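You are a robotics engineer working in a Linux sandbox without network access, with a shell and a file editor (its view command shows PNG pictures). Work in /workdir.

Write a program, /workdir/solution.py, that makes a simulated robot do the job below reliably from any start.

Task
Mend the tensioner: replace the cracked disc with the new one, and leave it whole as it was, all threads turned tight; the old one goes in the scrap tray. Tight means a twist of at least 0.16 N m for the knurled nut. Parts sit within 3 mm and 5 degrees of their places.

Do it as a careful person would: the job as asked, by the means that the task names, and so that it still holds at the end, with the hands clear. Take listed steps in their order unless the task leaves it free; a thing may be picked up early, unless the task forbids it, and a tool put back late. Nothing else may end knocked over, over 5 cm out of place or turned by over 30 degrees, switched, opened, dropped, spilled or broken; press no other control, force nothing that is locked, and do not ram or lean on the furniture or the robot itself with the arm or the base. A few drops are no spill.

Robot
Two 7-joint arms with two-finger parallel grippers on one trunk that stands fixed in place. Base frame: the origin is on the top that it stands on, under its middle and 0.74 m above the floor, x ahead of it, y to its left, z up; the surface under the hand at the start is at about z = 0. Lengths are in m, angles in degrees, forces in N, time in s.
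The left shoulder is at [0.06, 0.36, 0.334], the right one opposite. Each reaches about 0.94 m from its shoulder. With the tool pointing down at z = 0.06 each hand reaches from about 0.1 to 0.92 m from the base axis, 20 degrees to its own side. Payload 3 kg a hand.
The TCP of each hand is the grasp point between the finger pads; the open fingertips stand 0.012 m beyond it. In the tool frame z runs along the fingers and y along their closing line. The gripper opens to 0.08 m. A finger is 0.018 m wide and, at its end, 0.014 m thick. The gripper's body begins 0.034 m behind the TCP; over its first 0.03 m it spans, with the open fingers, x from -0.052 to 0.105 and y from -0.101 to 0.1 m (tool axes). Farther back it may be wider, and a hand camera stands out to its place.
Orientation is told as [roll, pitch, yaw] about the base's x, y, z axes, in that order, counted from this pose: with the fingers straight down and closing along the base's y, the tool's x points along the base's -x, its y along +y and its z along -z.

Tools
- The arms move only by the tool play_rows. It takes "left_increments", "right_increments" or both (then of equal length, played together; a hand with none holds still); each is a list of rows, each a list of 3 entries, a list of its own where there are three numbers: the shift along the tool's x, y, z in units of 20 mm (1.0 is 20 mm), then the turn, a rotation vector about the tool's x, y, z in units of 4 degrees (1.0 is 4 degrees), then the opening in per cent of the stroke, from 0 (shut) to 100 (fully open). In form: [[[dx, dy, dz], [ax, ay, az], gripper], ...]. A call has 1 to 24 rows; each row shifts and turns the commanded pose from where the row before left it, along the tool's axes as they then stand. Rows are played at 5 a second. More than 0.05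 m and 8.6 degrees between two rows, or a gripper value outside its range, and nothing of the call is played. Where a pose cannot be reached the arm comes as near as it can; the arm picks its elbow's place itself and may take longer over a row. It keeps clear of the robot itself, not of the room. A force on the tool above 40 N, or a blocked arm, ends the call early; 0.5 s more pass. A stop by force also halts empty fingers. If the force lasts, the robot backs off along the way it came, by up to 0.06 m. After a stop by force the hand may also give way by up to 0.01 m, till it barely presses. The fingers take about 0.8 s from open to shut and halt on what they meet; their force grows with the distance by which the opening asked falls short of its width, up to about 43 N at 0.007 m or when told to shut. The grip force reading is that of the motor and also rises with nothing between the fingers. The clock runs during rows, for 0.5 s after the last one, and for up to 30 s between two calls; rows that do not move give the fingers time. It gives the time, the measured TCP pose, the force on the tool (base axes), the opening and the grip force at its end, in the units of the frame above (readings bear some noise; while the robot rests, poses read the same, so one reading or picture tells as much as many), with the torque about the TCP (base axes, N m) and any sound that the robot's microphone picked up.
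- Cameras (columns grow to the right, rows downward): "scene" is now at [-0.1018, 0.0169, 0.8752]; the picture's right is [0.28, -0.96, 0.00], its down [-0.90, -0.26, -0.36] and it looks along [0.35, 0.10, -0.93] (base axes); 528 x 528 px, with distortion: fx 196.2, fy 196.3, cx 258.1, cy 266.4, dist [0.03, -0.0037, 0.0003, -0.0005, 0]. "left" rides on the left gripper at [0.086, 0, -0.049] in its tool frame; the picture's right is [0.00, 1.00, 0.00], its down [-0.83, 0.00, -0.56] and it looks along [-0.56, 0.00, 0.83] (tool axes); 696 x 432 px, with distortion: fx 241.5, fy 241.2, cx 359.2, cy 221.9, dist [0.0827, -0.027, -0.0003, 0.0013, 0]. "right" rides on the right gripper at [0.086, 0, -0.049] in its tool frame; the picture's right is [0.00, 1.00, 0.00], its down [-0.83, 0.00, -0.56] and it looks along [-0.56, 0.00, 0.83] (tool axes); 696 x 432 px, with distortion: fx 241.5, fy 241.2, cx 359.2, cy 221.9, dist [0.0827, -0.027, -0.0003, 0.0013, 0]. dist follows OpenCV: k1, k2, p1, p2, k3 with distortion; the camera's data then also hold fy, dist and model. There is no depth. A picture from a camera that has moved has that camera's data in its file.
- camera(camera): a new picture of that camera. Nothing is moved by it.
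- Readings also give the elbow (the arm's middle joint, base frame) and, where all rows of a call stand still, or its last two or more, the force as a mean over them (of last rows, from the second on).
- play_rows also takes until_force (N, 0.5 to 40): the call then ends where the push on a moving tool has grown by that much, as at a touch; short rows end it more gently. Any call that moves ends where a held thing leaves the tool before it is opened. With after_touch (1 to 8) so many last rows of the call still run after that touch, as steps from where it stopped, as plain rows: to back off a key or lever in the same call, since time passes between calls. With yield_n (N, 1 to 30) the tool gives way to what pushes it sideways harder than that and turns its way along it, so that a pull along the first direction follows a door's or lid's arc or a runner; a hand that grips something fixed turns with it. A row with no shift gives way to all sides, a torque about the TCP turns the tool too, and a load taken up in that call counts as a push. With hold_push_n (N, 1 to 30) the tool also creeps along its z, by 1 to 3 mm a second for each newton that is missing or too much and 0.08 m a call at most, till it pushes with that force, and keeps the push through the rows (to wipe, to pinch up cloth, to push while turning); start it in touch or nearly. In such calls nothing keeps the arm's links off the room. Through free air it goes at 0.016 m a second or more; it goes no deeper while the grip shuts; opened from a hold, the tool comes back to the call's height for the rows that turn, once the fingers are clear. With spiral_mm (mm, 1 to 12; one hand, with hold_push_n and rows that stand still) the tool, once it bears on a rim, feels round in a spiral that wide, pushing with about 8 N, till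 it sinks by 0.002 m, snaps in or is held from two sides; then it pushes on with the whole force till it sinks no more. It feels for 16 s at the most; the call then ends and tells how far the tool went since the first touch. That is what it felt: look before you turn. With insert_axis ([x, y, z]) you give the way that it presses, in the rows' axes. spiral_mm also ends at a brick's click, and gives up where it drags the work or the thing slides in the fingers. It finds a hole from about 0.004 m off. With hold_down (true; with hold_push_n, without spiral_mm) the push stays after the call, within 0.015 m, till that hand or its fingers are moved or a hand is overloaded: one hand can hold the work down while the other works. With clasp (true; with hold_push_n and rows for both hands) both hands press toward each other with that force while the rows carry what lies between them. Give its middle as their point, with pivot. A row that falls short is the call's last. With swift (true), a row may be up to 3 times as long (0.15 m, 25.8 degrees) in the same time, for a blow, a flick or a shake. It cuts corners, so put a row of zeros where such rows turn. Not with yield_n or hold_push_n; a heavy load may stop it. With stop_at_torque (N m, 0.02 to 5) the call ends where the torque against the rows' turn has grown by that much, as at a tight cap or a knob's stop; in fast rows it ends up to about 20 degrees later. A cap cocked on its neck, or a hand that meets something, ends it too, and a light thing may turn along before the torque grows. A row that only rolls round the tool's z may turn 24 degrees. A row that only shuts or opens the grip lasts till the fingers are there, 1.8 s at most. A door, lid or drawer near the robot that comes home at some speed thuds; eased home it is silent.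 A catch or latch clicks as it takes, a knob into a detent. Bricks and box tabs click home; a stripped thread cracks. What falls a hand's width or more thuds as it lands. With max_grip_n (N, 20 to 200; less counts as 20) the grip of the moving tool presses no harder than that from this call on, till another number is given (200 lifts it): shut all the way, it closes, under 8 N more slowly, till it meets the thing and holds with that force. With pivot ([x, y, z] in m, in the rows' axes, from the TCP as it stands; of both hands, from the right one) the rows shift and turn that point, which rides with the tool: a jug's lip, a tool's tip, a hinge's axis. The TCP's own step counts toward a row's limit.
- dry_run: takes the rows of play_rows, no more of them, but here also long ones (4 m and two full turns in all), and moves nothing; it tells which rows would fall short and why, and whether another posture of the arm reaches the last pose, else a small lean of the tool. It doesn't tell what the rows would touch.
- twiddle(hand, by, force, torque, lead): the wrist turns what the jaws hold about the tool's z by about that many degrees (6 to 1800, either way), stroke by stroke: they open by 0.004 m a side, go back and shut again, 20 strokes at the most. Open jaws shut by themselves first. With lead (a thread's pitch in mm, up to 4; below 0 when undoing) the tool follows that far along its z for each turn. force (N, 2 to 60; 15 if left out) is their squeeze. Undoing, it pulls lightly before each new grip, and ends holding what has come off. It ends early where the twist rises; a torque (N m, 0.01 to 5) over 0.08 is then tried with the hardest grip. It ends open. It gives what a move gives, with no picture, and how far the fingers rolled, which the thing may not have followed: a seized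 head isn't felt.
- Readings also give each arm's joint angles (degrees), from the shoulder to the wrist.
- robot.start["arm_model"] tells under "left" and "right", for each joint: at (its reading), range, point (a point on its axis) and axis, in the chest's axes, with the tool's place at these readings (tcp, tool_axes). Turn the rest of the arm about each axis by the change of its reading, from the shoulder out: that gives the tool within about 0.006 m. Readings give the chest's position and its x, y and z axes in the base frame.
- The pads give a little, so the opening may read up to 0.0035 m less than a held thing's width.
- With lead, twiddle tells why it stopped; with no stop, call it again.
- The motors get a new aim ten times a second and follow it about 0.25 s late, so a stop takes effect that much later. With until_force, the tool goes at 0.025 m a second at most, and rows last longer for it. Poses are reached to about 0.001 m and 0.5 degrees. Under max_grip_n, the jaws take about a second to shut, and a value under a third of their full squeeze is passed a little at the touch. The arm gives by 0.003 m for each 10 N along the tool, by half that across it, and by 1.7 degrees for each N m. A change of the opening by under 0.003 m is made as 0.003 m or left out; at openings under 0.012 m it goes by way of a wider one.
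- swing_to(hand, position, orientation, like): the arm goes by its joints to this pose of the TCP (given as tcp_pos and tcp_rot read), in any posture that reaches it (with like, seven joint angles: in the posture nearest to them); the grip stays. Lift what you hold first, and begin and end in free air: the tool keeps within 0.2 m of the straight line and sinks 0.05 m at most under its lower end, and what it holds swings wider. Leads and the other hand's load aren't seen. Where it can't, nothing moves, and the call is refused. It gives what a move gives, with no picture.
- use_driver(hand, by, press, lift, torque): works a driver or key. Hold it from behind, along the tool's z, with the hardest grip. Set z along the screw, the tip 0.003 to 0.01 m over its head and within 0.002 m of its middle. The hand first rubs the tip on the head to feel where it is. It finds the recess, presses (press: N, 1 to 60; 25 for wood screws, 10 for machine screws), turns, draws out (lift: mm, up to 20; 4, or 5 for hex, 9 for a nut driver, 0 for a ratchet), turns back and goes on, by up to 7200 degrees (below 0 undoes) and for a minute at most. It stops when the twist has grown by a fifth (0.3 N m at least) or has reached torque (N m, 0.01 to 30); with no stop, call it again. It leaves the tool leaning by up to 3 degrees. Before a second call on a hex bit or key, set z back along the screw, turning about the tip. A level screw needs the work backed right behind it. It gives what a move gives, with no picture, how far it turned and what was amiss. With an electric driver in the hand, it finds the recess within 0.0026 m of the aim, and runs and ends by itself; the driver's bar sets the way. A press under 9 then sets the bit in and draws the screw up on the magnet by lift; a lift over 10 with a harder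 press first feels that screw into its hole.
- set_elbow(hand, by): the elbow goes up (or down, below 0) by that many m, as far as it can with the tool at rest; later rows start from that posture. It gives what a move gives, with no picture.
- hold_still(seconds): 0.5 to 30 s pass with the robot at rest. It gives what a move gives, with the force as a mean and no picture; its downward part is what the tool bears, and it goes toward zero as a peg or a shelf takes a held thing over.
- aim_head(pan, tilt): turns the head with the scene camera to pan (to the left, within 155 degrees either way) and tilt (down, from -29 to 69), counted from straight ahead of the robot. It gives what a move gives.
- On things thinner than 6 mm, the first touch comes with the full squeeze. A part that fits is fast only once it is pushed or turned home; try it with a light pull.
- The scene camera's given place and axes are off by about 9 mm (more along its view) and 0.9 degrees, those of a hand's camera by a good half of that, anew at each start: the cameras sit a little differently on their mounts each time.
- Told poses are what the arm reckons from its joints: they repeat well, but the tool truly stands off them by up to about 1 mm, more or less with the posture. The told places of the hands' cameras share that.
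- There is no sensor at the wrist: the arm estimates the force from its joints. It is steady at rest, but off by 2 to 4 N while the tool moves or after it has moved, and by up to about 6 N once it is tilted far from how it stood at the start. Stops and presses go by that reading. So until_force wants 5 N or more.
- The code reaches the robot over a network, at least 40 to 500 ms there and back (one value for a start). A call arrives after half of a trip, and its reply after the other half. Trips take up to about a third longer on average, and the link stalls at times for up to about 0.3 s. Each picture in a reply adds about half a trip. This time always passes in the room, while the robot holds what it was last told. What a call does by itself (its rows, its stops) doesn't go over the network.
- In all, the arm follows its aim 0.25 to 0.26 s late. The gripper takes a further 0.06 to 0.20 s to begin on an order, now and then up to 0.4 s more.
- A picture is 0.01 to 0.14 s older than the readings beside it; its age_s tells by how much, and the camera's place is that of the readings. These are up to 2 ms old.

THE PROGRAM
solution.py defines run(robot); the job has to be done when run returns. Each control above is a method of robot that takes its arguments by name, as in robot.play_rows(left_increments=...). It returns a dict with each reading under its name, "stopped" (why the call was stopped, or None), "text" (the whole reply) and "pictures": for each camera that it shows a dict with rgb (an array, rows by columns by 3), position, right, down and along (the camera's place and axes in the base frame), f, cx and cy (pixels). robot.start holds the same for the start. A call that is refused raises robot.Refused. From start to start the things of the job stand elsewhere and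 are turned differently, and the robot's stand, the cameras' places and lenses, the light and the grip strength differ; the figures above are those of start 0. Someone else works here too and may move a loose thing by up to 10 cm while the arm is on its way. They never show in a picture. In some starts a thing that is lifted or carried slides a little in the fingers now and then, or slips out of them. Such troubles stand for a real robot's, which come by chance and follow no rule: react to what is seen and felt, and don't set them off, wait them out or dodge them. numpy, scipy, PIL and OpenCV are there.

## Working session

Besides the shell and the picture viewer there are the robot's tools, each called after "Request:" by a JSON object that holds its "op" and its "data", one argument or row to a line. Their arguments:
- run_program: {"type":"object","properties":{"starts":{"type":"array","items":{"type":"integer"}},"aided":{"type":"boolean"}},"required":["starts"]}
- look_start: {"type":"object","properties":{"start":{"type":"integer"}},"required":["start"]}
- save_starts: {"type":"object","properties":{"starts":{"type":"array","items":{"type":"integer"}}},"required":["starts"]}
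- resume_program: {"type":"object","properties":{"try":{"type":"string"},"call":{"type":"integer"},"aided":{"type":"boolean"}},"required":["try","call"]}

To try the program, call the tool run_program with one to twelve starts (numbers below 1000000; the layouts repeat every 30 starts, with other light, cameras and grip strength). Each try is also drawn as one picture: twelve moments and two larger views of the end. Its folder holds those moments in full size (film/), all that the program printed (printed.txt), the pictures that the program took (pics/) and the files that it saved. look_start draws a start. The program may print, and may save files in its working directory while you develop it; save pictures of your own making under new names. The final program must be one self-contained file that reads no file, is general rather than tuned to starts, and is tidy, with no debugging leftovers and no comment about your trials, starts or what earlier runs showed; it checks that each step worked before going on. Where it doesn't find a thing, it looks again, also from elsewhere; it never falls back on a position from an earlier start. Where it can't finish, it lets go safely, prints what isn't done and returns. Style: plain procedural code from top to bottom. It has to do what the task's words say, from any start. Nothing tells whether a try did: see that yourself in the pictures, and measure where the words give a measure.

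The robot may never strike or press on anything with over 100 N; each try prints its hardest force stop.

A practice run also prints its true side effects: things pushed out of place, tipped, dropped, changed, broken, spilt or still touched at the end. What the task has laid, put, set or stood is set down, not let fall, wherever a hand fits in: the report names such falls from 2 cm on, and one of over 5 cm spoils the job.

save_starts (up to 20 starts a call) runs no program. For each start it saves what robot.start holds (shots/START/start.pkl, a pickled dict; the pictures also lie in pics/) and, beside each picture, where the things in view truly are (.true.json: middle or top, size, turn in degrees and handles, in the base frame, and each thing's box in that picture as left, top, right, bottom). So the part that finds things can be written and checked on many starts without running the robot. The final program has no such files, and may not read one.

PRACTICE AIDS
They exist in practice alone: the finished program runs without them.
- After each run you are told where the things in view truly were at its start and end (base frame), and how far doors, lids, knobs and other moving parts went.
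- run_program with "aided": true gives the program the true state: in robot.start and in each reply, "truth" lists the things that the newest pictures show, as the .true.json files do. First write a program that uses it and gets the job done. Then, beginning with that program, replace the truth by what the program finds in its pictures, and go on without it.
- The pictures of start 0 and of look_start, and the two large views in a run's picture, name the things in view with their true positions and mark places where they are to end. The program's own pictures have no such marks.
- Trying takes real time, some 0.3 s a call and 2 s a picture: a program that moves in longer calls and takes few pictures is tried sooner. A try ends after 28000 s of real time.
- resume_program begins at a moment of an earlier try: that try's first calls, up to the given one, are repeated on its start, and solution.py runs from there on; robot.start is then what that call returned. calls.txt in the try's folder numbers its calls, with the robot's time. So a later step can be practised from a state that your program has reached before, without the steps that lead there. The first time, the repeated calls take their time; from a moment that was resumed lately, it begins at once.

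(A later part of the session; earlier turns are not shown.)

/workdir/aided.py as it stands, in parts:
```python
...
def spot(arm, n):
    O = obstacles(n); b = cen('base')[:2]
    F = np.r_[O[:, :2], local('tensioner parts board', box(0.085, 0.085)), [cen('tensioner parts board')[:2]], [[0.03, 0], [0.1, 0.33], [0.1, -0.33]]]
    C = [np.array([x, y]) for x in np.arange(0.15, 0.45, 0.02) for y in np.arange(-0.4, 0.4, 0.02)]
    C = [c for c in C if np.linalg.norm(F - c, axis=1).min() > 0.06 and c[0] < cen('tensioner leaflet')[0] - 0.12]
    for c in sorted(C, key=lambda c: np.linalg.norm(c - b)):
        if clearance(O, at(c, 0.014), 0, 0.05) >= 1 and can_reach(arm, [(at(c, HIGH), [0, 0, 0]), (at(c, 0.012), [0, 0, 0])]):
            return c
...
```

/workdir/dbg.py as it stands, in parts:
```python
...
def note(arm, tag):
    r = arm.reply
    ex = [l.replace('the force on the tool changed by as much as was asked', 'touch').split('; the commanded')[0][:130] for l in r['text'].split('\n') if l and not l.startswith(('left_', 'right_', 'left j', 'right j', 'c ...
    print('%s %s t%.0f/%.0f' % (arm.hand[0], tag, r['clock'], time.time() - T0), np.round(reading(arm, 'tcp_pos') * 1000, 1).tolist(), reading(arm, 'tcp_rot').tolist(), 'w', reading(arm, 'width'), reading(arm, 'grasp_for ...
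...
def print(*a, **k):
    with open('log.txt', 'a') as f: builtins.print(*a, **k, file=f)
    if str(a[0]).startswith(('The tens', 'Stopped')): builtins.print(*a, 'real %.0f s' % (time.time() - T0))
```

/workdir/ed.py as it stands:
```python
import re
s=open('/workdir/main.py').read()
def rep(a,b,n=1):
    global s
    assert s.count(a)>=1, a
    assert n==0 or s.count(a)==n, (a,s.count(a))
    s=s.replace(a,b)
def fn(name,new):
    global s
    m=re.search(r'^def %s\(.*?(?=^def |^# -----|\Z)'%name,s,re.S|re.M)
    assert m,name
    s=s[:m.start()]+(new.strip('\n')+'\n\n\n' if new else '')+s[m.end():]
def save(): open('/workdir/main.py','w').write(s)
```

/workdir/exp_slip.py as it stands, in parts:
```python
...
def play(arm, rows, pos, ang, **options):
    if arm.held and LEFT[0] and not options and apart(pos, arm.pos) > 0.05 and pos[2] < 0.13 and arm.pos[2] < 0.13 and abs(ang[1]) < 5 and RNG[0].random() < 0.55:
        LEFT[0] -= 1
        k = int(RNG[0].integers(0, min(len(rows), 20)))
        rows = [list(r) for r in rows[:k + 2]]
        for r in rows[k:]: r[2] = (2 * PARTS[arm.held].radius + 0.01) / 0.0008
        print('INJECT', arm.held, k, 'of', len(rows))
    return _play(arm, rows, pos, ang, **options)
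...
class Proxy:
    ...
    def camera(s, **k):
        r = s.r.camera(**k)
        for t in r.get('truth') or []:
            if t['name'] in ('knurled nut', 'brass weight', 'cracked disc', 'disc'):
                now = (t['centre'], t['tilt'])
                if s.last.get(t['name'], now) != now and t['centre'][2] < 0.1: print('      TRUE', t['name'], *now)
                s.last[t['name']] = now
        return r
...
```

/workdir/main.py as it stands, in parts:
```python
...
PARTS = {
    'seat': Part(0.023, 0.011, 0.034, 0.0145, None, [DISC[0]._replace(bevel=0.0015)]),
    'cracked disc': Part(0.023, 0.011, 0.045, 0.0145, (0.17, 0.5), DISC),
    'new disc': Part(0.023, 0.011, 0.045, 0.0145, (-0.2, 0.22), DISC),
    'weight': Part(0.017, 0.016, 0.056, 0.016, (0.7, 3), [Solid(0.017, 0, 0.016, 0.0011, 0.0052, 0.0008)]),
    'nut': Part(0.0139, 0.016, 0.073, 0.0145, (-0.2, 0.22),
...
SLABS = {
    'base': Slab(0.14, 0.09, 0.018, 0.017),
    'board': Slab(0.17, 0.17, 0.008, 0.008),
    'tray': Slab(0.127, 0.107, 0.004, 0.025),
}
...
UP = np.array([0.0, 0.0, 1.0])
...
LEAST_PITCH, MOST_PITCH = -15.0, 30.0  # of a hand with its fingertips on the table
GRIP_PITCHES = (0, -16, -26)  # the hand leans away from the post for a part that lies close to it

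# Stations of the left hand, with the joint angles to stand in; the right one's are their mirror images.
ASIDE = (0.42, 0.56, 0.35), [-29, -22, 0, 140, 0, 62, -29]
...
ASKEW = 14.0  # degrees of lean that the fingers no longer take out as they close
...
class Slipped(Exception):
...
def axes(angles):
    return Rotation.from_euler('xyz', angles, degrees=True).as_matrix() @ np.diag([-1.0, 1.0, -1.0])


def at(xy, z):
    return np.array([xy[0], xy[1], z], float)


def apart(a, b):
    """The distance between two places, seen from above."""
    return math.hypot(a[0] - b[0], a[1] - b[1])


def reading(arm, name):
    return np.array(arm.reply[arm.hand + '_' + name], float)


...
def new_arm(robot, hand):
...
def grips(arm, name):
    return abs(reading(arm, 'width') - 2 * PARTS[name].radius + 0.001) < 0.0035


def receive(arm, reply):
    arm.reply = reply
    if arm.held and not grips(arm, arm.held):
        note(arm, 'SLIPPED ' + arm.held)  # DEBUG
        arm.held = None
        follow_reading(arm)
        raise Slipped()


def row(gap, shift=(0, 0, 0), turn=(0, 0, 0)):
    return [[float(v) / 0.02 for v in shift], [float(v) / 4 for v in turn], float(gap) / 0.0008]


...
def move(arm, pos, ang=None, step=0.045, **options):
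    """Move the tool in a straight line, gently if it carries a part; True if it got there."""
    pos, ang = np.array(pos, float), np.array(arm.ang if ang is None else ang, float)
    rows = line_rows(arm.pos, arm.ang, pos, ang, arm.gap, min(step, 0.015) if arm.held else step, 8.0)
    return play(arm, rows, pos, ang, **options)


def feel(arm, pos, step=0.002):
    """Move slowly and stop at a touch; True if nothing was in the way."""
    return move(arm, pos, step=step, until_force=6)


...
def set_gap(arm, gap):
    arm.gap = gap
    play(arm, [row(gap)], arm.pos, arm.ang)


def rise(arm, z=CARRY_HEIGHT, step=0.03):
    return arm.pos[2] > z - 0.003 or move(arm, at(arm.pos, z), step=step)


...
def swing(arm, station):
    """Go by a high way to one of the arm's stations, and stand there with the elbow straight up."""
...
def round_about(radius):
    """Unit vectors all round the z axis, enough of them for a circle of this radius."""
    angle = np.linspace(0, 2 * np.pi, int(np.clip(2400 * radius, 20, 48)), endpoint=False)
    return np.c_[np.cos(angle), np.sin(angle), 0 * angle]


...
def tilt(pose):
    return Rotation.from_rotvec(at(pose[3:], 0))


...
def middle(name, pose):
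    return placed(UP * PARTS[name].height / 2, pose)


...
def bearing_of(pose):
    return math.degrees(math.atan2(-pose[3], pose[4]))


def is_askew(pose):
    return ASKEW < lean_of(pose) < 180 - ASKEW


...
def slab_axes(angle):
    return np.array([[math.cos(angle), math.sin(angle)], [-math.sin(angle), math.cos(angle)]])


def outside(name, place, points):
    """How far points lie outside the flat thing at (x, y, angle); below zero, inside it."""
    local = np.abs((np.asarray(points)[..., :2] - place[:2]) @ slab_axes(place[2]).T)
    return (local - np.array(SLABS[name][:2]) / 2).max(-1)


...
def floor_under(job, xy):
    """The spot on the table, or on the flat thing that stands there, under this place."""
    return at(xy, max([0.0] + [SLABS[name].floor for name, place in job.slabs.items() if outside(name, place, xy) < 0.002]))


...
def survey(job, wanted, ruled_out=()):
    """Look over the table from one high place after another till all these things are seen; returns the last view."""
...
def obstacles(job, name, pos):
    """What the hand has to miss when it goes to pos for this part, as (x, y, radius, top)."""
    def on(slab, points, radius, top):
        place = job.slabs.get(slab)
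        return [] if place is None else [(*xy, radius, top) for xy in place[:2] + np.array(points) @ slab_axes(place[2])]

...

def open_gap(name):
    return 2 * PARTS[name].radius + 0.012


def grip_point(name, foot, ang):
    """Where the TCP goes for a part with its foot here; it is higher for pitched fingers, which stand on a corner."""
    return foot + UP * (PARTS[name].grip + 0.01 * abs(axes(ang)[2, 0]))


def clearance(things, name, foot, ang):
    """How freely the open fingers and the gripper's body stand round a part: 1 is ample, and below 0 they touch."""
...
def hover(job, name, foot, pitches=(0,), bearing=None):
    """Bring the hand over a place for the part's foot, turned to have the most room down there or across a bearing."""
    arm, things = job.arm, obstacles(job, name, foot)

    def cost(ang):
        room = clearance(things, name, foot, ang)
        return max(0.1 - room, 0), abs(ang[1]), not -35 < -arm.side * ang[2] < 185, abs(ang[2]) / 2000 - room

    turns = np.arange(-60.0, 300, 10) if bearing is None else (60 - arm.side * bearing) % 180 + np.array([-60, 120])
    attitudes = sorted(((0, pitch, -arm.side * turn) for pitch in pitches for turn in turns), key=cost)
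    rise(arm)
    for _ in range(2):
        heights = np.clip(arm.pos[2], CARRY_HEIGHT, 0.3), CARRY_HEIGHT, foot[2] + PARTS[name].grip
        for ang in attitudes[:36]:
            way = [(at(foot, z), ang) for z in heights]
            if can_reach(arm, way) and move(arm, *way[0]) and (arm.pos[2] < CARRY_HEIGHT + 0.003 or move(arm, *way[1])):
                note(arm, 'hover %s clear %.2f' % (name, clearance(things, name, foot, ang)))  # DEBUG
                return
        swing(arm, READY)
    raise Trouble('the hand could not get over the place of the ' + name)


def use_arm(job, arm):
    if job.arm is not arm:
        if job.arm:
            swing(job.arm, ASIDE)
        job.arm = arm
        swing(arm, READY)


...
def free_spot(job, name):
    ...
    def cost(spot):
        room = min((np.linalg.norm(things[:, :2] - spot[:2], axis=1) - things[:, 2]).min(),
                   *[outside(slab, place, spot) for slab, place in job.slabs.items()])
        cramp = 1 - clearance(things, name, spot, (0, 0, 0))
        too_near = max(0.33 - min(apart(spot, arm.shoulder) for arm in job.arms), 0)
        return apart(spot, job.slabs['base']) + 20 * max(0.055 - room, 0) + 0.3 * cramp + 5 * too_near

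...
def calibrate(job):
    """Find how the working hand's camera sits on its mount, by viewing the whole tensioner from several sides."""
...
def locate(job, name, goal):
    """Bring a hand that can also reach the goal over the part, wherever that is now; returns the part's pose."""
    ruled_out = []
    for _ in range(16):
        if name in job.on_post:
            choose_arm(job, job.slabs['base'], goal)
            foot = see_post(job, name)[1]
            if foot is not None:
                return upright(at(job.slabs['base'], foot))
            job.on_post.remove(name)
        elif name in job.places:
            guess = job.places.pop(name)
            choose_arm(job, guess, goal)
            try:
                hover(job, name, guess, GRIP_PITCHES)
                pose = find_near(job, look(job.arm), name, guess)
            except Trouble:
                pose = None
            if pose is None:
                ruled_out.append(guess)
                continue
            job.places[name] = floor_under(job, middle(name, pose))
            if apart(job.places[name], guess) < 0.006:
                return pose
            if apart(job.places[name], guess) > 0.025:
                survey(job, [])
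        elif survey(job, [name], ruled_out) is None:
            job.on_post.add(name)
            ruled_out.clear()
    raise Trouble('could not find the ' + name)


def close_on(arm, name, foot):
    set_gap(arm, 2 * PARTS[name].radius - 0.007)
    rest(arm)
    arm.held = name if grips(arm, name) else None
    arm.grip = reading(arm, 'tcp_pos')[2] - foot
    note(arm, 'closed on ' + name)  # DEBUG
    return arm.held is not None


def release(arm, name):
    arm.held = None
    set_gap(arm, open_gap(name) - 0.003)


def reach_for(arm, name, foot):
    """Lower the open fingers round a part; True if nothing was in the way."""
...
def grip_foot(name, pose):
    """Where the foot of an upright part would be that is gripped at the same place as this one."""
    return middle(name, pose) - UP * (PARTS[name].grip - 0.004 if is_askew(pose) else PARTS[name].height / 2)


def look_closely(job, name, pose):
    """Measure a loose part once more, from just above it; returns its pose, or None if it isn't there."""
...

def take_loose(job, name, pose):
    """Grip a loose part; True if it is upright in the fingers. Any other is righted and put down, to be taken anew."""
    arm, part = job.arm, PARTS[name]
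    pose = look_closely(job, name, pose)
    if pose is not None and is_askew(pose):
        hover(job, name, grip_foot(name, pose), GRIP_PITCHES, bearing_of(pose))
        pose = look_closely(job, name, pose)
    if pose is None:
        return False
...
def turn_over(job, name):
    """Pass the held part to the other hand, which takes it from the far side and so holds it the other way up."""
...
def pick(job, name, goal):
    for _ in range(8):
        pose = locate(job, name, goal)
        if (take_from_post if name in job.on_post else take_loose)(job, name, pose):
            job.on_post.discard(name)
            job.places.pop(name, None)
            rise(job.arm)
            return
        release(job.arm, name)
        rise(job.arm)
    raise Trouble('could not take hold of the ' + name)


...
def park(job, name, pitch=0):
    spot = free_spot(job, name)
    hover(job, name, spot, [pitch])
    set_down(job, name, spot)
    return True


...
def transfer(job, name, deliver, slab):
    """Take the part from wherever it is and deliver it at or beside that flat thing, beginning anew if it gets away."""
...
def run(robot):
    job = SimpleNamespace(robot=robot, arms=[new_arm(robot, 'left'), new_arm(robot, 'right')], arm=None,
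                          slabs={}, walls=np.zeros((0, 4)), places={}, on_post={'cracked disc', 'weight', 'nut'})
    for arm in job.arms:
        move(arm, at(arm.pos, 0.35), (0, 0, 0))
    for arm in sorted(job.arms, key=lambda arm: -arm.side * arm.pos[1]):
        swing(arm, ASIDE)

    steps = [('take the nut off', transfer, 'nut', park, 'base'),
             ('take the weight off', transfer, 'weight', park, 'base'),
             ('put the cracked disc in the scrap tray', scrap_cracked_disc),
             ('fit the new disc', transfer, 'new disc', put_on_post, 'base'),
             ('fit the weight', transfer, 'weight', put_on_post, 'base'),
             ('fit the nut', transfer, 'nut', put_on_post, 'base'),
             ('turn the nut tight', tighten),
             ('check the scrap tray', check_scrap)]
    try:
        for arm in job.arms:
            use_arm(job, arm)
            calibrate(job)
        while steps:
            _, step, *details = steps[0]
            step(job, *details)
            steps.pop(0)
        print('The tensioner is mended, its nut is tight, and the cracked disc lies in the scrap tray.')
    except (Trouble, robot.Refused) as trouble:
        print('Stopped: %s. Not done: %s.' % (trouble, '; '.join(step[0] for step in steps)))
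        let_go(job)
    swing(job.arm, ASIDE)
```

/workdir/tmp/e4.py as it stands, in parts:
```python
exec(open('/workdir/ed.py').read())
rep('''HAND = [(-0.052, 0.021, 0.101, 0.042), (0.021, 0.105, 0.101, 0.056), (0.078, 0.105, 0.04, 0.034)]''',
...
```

```bash
cd /workdir && cat > tmp/e5.py <<'EOF'
exec(open('/workdir/ed.py').read())
rep('''GRIP_PITCHES = (0, -16, -26)  # the hand leans away from the post for a part that lies close to it
''', '''GRIP_PITCHES = (0, -16, 20, -26)  # the hand leans away from the post or the trunk for a part that lies close to it
''')
rep('''        for ang in attitudes[:36]:''', '''        for ang in attitudes:''')
rep('''        return max(0.1 - room, 0), abs(ang[1]), not -35 < -arm.side * ang[2] < 185, abs(ang[2]) / 2000 - room
''', '''        return max(0.25 - room, 0) + abs(ang[1]) / 100, not -35 < -arm.side * ang[2] < 185, abs(ang[2]) / 2000 - room
''')
rep('''    return abs(reading(arm, 'width') - 2 * PARTS[name].radius + 0.001) < 0.0035
''', '''    return reading(arm, 'width') > 2 * PARTS[name].radius - 0.0045
''')
rep('''    if arm.held and not grips(arm, arm.held):
''', '''    if arm.held and not grips(arm, arm.held):
''')
rep('''    arm.held = name if grips(arm, name) else None
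''', '''    arm.held = name if grips(arm, name) and reading(arm, 'width') < 2 * PARTS[name].radius + 0.0015 else None
''')
rep('''def open_gap(name):''', '''def space(things, point):
    return (np.linalg.norm(things[:, :2] - point[:2], axis=1) - things[:, 2]).min()


def open_gap(name):''')
rep('''        room = min((np.linalg.norm(things[:, :2] - spot[:2], axis=1) - things[:, 2]).min(),
                   *[outside(slab, place, spot) for slab, place in job.slabs.items()])
''', '''        room = min(space(things, spot), *[outside(slab, place, spot) for slab, place in job.slabs.items()])
''')
rep('''    ruled_out = []
    for _ in range(16):''', '''    for _ in range(16):''')
rep('''                ruled_out.append(guess)''', '''                job.ruled_out.append(guess)''')
rep('''        elif survey(job, [name], ruled_out) is None:
            job.on_post.add(name)
            ruled_out.clear()''', '''        elif survey(job, [name], job.ruled_out) is None:
            job.on_post.add(name)
            job.ruled_out.clear()''')
rep('''            job.places.pop(name, None)
            rise(job.arm)''', '''            job.places.pop(name, None)
            job.ruled_out.clear()
            rise(job.arm)''')
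rep('''places={}, on_post={'cracked disc', 'weight', 'nut'})''', '''places={}, ruled_out=[],
                          on_post={'cracked disc', 'weight', 'nut'})''')
fn('take_loose', '''
def confirm(job, name, pose):
    """Look at a loose part closely; one that seems to lie askew has to look the same from the side it is gripped on."""
    first = look_closely(job, name, pose)
    if first is None or not is_askew(first):
        return first
    hover(job, name, grip_foot(name, first), GRIP_PITCHES, bearing_of(first))
    second = look_closely(job, name, first)
    if second is None or not is_askew(second):
        return second
    parallel = abs(tilt(first).apply(UP) @ tilt(second).apply(UP)) > 0.96
    return second if parallel and apart(middle(name, first), middle(name, second)) < 0.01 else None


def nudge(job, name, pose):
    """Press on a part with the shut fingers and draw it a little way into the open."""
    arm, centre = job.arm, middle(name, pose)
    things = obstacles(job, name, centre)
    way = max(0.025 * round_about(0.02), key=lambda way: sum(space(things, centre + share * way) for share in (0.2, 0.5, 1)))
    top = 2 * centre[2] - floor_under(job, centre)[2]
    set_gap(arm, 0.0)
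    move(arm, at(centre + way / 8, arm.pos[2]))
    touched = not feel(arm, at(arm.pos, centre[2] + 0.01))
    note(arm, 'nudging %s by %s top %.4f' % (name, np.round(way * 1000), top))  # DEBUG
    if touched and arm.pos[2] < grip_point(name, UP * top, arm.ang)[2]:
        move(arm, arm.pos - UP * 0.002)
        move(arm, arm.pos + way, step=0.003)
        job.places[name] = floor_under(job, centre + way)
        note(arm, 'nudged')  # DEBUG
    rise(arm, top + 0.05)


def take_loose(job, name, pose):
    """Grip a loose part; True if it is upright in the fingers. Any other is righted or freed, to be taken anew."""
    arm, part = job.arm, PARTS[name]
    pose = confirm(job, name, pose)
    if pose is None:
        job.ruled_out.append(job.places.pop(name))
        return False
    job.places[name] = floor_under(job, middle(name, pose))
    foot = grip_foot(name, pose)
    if clearance(obstacles(job, name, foot), name, foot, arm.ang) < -0.15:
        nudge(job, name, pose)
        return False
    move(arm, at(foot, arm.pos[2]))
    if not reach_for(arm, name, foot):
        if not is_askew(pose) or arm.pos[2] > foot[2] + part.grip + 0.012:
            return False
        move(arm, arm.pos + UP * 0.002)
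    if not close_on(arm, name, foot[2]):
        return False
    outward = at(foot[:2] - job.slabs['base'][:2], 0)
    under_seat = part.radius + PARTS['seat'].radius + 0.003 - np.linalg.norm(outward)
    if under_seat > 0:
        move(arm, arm.pos + under_seat * outward / np.linalg.norm(outward) + UP * 0.001, step=0.003)

    x, _, z = tilt(pose).apply(UP) @ axes(arm.ang)
    pitch = (math.degrees(math.atan2(x, -z)) + 70) % 180 - 70  # of the hand, at which the part would be level
    if abs(pitch) > ASKEW:
        park(job, name, float(np.clip(pitch, LEAST_PITCH, MOST_PITCH)))
    elif name == 'nut' and z > 0:
        turn_over(job, name)
        park(job, name)
    return arm.held is not None
''')
save()
EOF
python3 tmp/e5.py && grep -n "grips(" main.py
```

```text
113:def grips(arm, name):
119:    if arm.held and not grips(arm, arm.held):
892:    arm.held = name if grips(arm, name) and reading(arm, 'width') < 2 * PARTS[name].radius + 0.0015 else None
1038:        if not done or not grips(arm, 'nut'):
```

```bash
cd /workdir && python3 - <<'EOF'
s=open('exp_slip.py').read()
s=s.replace("""        print('INJECT', arm.held, k""","""        rows += [row(arm.gap)] * 2
        print('INJECT', arm.held, k""")
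open('exp_slip.py','w').write(s)
EOF
cat > exp_awk.py <<'EOF'
def truth_of(job):
    return {t['name']: t for t in job.robot.camera(camera='scene').get('truth') or []}
def run(robot):
    post = [t for t in robot.start['truth'] if t['name'] == 'tensioner base'][0]['centre']
    rng = np.random.default_rng(int(post[0] * 1e4) + SEED)
    robot = Proxy(robot)
    job = SimpleNamespace(robot=robot, arms=[new_arm(robot, 'left'), new_arm(robot, 'right')], arm=None,
                          slabs={}, walls=np.zeros((0, 4)), places={}, ruled_out=[], on_post={'cracked disc', 'weight', 'nut'})
    for arm in job.arms:
        move(arm, at(arm.pos, 0.35), (0, 0, 0))
    for arm in sorted(job.arms, key=lambda arm: -arm.side * arm.pos[1]):
        swing(arm, ASIDE)
    for arm in job.arms:
        use_arm(job, arm); calibrate(job)
    out = []
    for name in ('nut', 'weight', 'cracked disc'):
        r = PARTS[name].radius
        try:
            transfer(job, name, lambda j, n: True, 'tray')
            for k in range(EPISODES):
                kind = rng.choice(['corner', 'wall', 'rim', 'out', 'edge', 'onbase'])
                sx, sy = rng.choice([-1, 1], 2)
                slab = 'base' if kind in ('edge', 'onbase') else 'tray'
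                L, W = np.array(SLABS[slab][:2]) / 2
                u = rng.uniform(-1, 1)
                local = dict(corner=(L - r - 0.007, W - r - 0.007), wall=(u * 0.02, W - r - 0.007), rim=(u * 0.04, W + rng.uniform(-0.5, 0.5) * r),
                             out=(u * 0.04, W + r + 0.001), edge=(u * 0.05, W + rng.uniform(0, 0.6) * r), onbase=(rng.uniform(0.036, 0.045), rng.uniform(0.01, 0.03)))[kind]
                p = job.slabs[slab]; spot = floor_under(job, p[:2] + (np.array(local) * (sx, sy)) @ slab_axes(p[2]))
                t0 = job.arm.reply['clock']
                try:
                    hover(job, name, spot + UP * 0.06)
                    feel(job.arm, at(spot, 0.062), 0.005)
                except Slipped: print('real slip')
                except Trouble: print('unreachable'); continue
                print('EPISODE', name, kind, np.round(spot * 1000))
                out.append(name[0] + '-' + kind)
                release(job.arm, name); job.places[name] = spot
                transfer(job, name, lambda j, n: True, 'tray')
                out[-1] += ' %.0f' % (job.arm.reply['clock'] - t0)
            try: park(job, name)
            except Slipped: transfer(job, name, park, 'base')
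        except Trouble as e:
            out.append('FAIL(%s)' % e); print('FAIL', e); job.places.pop(name, None); job.ruled_out.clear(); job.on_post.discard(name)
            job.arm.held = None; set_gap(job.arm, 0.08)
    survey(job, [])
    builtins.print(', '.join(out))
EOF
(cat main.py dbg.py; echo "SEED, PFLIP, EPISODES = 0, 0, 3"; cat exp_slip.py; echo "LEFT[0] = 0"; cat exp_awk.py) > solution.py && python3 -m py_compile solution.py
```

```text
(no output)
```

Request:
{"op": "run_program", "data": {
  "starts": [2,3,8,11,12,18,20,22],
  "aided": true
}}

```text
start 2: the program ran to its end; ended at 798 s after 510 calls; force stops 0; side effects: none; picture: runs/028_start2/film.png
truly, at the start (base frame, m): tensioner base middle [0.309, 0.022, 0.043], turned -78.0 degrees; disc middle [0.35, -0.188, 0.014], turned -64.0 degrees; brass weight middle [0.309, 0.022, 0.064], turned -78.0 degrees; knurled nut middle [0.309, 0.022, 0.081], turned -78.0 degrees; cracked disc middle [0.309, 0.022, 0.05], turned -78.0 degrees; scrap tin top [0.289, 0.214, 0.004], turned -58.0 degrees; tensioner leaflet middle [0.588, 0.028, 0.133], turned -96.0 degrees; tensioner parts board middle [0.355, -0.189, 0.008], turned -100.0 degrees; scrap tray middle [0.289, 0.214, 0.013], turned -58.0 degrees
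truly, at the end (base frame, m): tensioner base middle [0.309, 0.023, 0.043], turned -78.0 degrees; seat plate middle [0.31, 0.022, 0.04], turned -87.0 degrees; disc middle [0.35, -0.188, 0.014], turned -64.0 degrees; brass weight middle [0.201, 0.015, 0.008], turned 93.0 degrees; knurled nut middle [0.311, 0.068, 0.026], turned -36.0 degrees; cracked disc middle [0.215, -0.075, 0.006], turned 136.0 degrees; scrap tin top [0.289, 0.214, 0.004], turned -58.0 degrees; tensioner parts board middle [0.355, -0.189, 0.008], turned -100.0 degrees; tensioner leaflet middle [0.588, 0.028, 0.133], turned -96.0 degrees; scrap tray middle [0.289, 0.214, 0.013], turned -58.0 degrees
n-wall 30, n-onbase, FAIL(could not take hold of the nut), w-out 93, w-out 40, w-rim 43, c-wall 61, c-wall 56, c-onbase 81

start 3: the program ran to its end; ended at 910 s after 633 calls; force stops 0; side effects: none; picture: runs/028_start3/film.png
truly, at the start (base frame, m): tensioner base middle [0.282, -0.074, 0.043], turned -115.0 degrees; disc middle [0.317, -0.306, 0.014], turned -42.0 degrees; brass weight middle [0.282, -0.074, 0.064], turned -115.0 degrees; knurled nut middle [0.282, -0.074, 0.081], turned -115.0 degrees; cracked disc middle [0.282, -0.074, 0.05], turned -115.0 degrees; scrap tin top [0.322, 0.145, 0.004], turned -83.0 degrees; tensioner leaflet middle [0.574, -0.148, 0.133], turned -103.0 degrees; tensioner parts board middle [0.322, -0.282, 0.008], turned -86.0 degrees
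truly, at the end (base frame, m): 
n-wall 32, n-rim 167, n-out 158, w-out 28, w-onbase 112, w-out 37, c-rim 46, c-edge, FAIL(the hand could not get over the place of the cracked disc)

start 8: the program ran to its end; ended at 1116 s after 697 calls; force stops 0; side effects: none; picture: runs/028_start8/film.png
truly, at the start (base frame, m): tensioner base middle [0.3, -0.017, 0.043], turned -64.0 degrees; disc middle [0.25, -0.245, 0.014], turned -16.0 degrees; brass weight middle [0.3, -0.017, 0.064], turned -64.0 degrees; knurled nut middle [0.3, -0.017, 0.081], turned -64.0 degrees; cracked disc middle [0.3, -0.017, 0.05], turned -64.0 degrees; scrap tin top [0.301, 0.197, 0.004], turned -83.0 degrees; tensioner leaflet middle [0.548, -0.034, 0.133], turned -93.0 degrees; tensioner parts board middle [0.273, -0.236, 0.008], turned -63.0 degrees; scrap tray middle [0.301, 0.197, 0.013], turned -83.0 degrees
truly, at the end (base frame, m): tensioner base middle [0.3, -0.017, 0.043], turned -64.0 degrees; seat plate middle [0.3, -0.017, 0.04], turned -69.0 degrees; disc middle [0.25, -0.245, 0.014], turned -16.0 degrees; brass weight middle [0.169, 0.06, 0.008], turned -65.0 degrees; knurled nut middle [0.169, -0.015, 0.008], turned -73.0 degrees; cracked disc middle [0.215, -0.075, 0.006], turned -145.0 degrees; scrap tin top [0.302, 0.197, 0.004], turned -83.0 degrees; tensioner leaflet middle [0.548, -0.034, 0.133], turned -93.0 degrees; scrap tray middle [0.302, 0.197, 0.013], turned -83.0 degrees; tensioner parts board middle [0.273, -0.236, 0.008], turned -63.0 degrees
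n-edge 223, n-wall 28, n-edge 154, w-corner 95, w-onbase 64, w-corner 60, c-edge 102, c-wall 80, c-onbase 65

start 11: the program ran to its end; ended at 778 s after 527 calls; force stops 0; side effects: none; picture: runs/028_start11/film.png
truly, at the start (base frame, m): tensioner base middle [0.264, -0.032, 0.043], turned -81.0 degrees; disc middle [0.237, -0.174, 0.014], turned -82.0 degrees; brass weight middle [0.264, -0.032, 0.064], turned -81.0 degrees; knurled nut middle [0.264, -0.032, 0.081], turned -81.0 degrees; cracked disc middle [0.264, -0.032, 0.05], turned -81.0 degrees; scrap tin top [0.237, 0.157, 0.004], turned -102.0 degrees; tensioner leaflet middle [0.479, 0.025, 0.133], turned -94.0 degrees; scrap tray middle [0.237, 0.157, 0.013], turned -102.0 degrees
truly, at the end (base frame, m): tensioner base middle [0.264, -0.032, 0.043], turned -81.0 degrees; seat plate middle [0.264, -0.032, 0.04], turned -81.0 degrees; disc middle [0.237, -0.174, 0.014], turned -82.0 degrees; brass weight middle [0.14, 0.045, 0.008], turned 164.0 degrees; knurled nut middle [0.155, -0.03, 0.008], turned -180.0 degrees; cracked disc middle [0.335, 0.106, 0.006], turned -65.0 degrees; scrap tin top [0.237, 0.157, 0.004], turned -102.0 degrees; tensioner leaflet middle [0.479, 0.025, 0.133], turned -94.0 degrees; scrap tray middle [0.237, 0.157, 0.013], turned -102.0 degrees; tensioner parts board middle [0.221, -0.224, 0.008], turned -92.0 degrees
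n-onbase 59, n-corner 96, n-wall 28, w-rim 72, w-rim 114, w-onbase 74, c-out 26, c-wall 45, c-wall 22

start 12: the program ran to its end; ended at 816 s after 547 calls; force stops 0; side effects: none; picture: runs/028_start12/film.png
truly, at the start (base frame, m): tensioner base middle [0.377, 0.04, 0.043], turned -56.0 degrees; seat plate middle [0.377, 0.04, 0.039], turned -56.0 degrees; disc middle [0.345, -0.192, 0.014], turned 91.0 degrees; brass weight middle [0.377, 0.04, 0.064], turned -56.0 degrees; knurled nut middle [0.377, 0.04, 0.081], turned -56.0 degrees; cracked disc middle [0.377, 0.04, 0.05], turned -56.0 degrees; scrap tin top [0.353, 0.274, 0.004], turned -115.0 degrees; tensioner leaflet middle [0.595, -0.009, 0.133], turned -89.0 degrees; scrap tray middle [0.353, 0.274, 0.013], turned -115.0 degrees; tensioner parts board middle [0.334, -0.212, 0.008], turned -90.0 degrees
truly, at the end (base frame, m): tensioner base middle [0.377, 0.037, 0.043], turned -57.0 degrees; seat plate middle [0.377, 0.037, 0.04], turned -54.0 degrees; disc middle [0.345, -0.192, 0.014], turned 91.0 degrees; brass weight middle [0.26, 0.015, 0.008], turned 16.0 degrees; knurled nut middle [0.416, 0.025, 0.026], turned -76.0 degrees; cracked disc middle [0.289, -0.06, 0.006], turned -124.0 degrees; scrap tin top [0.353, 0.274, 0.004], turned -115.0 degrees; tensioner leaflet middle [0.595, -0.009, 0.133], turned -89.0 degrees; tensioner parts board middle [0.334, -0.212, 0.008], turned -90.0 degrees; scrap tray middle [0.353, 0.274, 0.013], turned -115.0 degrees
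n-onbase, FAIL(could not take hold of the nut), w-corner 50, w-wall 75, w-onbase 67, c-edge 88, c-edge 111, c-out 31

start 18: the program ran to its end; ended at 1188 s after 687 calls; force stops 1, the hardest at 40 N; side effects: none; picture: runs/028_start18/film.png
truly, at the start (base frame, m): tensioner base middle [0.276, 0.042, 0.043], turned -113.0 degrees; disc middle [0.33, -0.214, 0.014], turned -54.0 degrees; brass weight middle [0.276, 0.042, 0.064], turned -113.0 degrees; knurled nut middle [0.276, 0.042, 0.081], turned -113.0 degrees; cracked disc middle [0.276, 0.042, 0.05], turned -113.0 degrees; scrap tin top [0.324, 0.259, 0.004], turned -82.0 degrees; tensioner leaflet middle [0.577, 0.108, 0.133], turned -97.0 degrees; scrap tray middle [0.324, 0.259, 0.013], turned -82.0 degrees; tensioner parts board middle [0.319, -0.208, 0.008], turned -114.0 degrees
truly, at the end (base frame, m): tensioner base middle [0.276, 0.043, 0.043], turned -113.0 degrees; seat plate middle [0.276, 0.042, 0.04], turned -109.0 degrees; disc middle [0.33, -0.214, 0.014], turned -54.0 degrees; brass weight middle [0.173, 0.048, 0.018], turned -115.0 degrees; knurled nut middle [0.153, 0.03, 0.008], turned 179.0 degrees; cracked disc middle [0.235, 0.018, 0.024], turned -98.0 degrees; scrap tin top [0.323, 0.258, 0.004], turned -82.0 degrees; tensioner parts board middle [0.319, -0.208, 0.008], turned -114.0 degrees; tensioner leaflet middle [0.577, 0.108, 0.133], turned -97.0 degrees; scrap tray middle [0.323, 0.258, 0.013], turned -82.0 degrees
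n-edge 113, n-onbase 84, n-wall 94, w-edge, FAIL(could not take hold of the weight), c-wall 39, c-wall 66, c-onbase, FAIL(could not take hold of the cracked disc)

start 20: the program ran to its end; ended at 929 s after 678 calls; force stops 0; side effects: none; picture: runs/028_start20/film.png
truly, at the start (base frame, m): tensioner base middle [0.323, -0.054, 0.043], turned -131.0 degrees; disc middle [0.348, -0.215, 0.014], turned 128.0 degrees; brass weight middle [0.323, -0.054, 0.064], turned -131.0 degrees; knurled nut middle [0.323, -0.054, 0.081], turned -131.0 degrees; cracked disc middle [0.323, -0.054, 0.05], turned -131.0 degrees; scrap tin top [0.276, 0.179, 0.004], turned -109.0 degrees; tensioner leaflet middle [0.527, -0.061, 0.133], turned -89.0 degrees; tensioner parts board middle [0.258, -0.261, 0.008], turned -110.0 degrees
truly, at the end (base frame, m): tensioner base middle [0.323, -0.054, 0.043], turned -131.0 degrees; seat plate middle [0.322, -0.054, 0.04], turned -123.0 degrees; disc middle [0.348, -0.215, 0.014], turned 128.0 degrees; brass weight middle [0.214, -0.015, 0.008], turned 50.0 degrees; knurled nut middle [0.333, -0.018, 0.026], turned 5.0 degrees; cracked disc middle [0.169, 0.045, 0.006], turned -16.0 degrees; scrap tin top [0.277, 0.179, 0.004], turned -109.0 degrees; tensioner leaflet middle [0.527, -0.061, 0.133], turned -89.0 degrees; scrap tray middle [0.277, 0.179, 0.013], turned -109.0 degrees; tensioner parts board middle [0.258, -0.261, 0.008], turned -110.0 degrees
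n-rim 155, n-onbase, FAIL(could not take hold of the nut), w-rim 83, w-wall 27, w-edge 90, c-rim 44, c-edge 134

start 22: the program ran to its end; ended at 1120 s after 766 calls; force stops 0; side effects: none; picture: runs/028_start22/film.png
truly, at the start (base frame, m): tensioner base middle [0.348, -0.036, 0.043], turned -66.0 degrees; disc middle [0.218, -0.215, 0.014], turned 63.0 degrees; brass weight middle [0.348, -0.036, 0.064], turned -66.0 degrees; knurled nut middle [0.348, -0.036, 0.081], turned -66.0 degrees; cracked disc middle [0.348, -0.036, 0.05], turned -66.0 degrees; scrap tin top [0.293, 0.143, 0.004], turned -98.0 degrees; tensioner leaflet middle [0.567, -0.093, 0.133], turned -90.0 degrees; scrap tray middle [0.293, 0.143, 0.013], turned -98.0 degrees; tensioner parts board middle [0.284, -0.276, 0.008], turned -96.0 degrees
truly, at the end (base frame, m): tensioner base middle [0.348, -0.036, 0.043], turned -66.0 degrees; seat plate middle [0.348, -0.036, 0.04], turned -66.0 degrees; disc middle [0.218, -0.215, 0.014], turned 63.0 degrees; brass weight middle [0.312, 0.155, 0.012], turned 154.0 degrees; knurled nut middle [0.284, 0.17, 0.012], turned 51.0 degrees; cracked disc middle [0.23, -0.046, 0.006], turned -48.0 degrees; scrap tin top [0.303, 0.142, 0.004], turned -100.0 degrees; scrap tray middle [0.303, 0.142, 0.013], turned -100.0 degrees; tensioner leaflet middle [0.567, -0.093, 0.133], turned -90.0 degrees; tensioner parts board middle [0.284, -0.276, 0.008], turned -96.0 degrees
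n-rim 137, n-out 45, n-corner, FAIL(could not take hold of the nut), w-rim, FAIL(could not take hold of the weight), c-out 74, c-rim 143, c-edge 86
```

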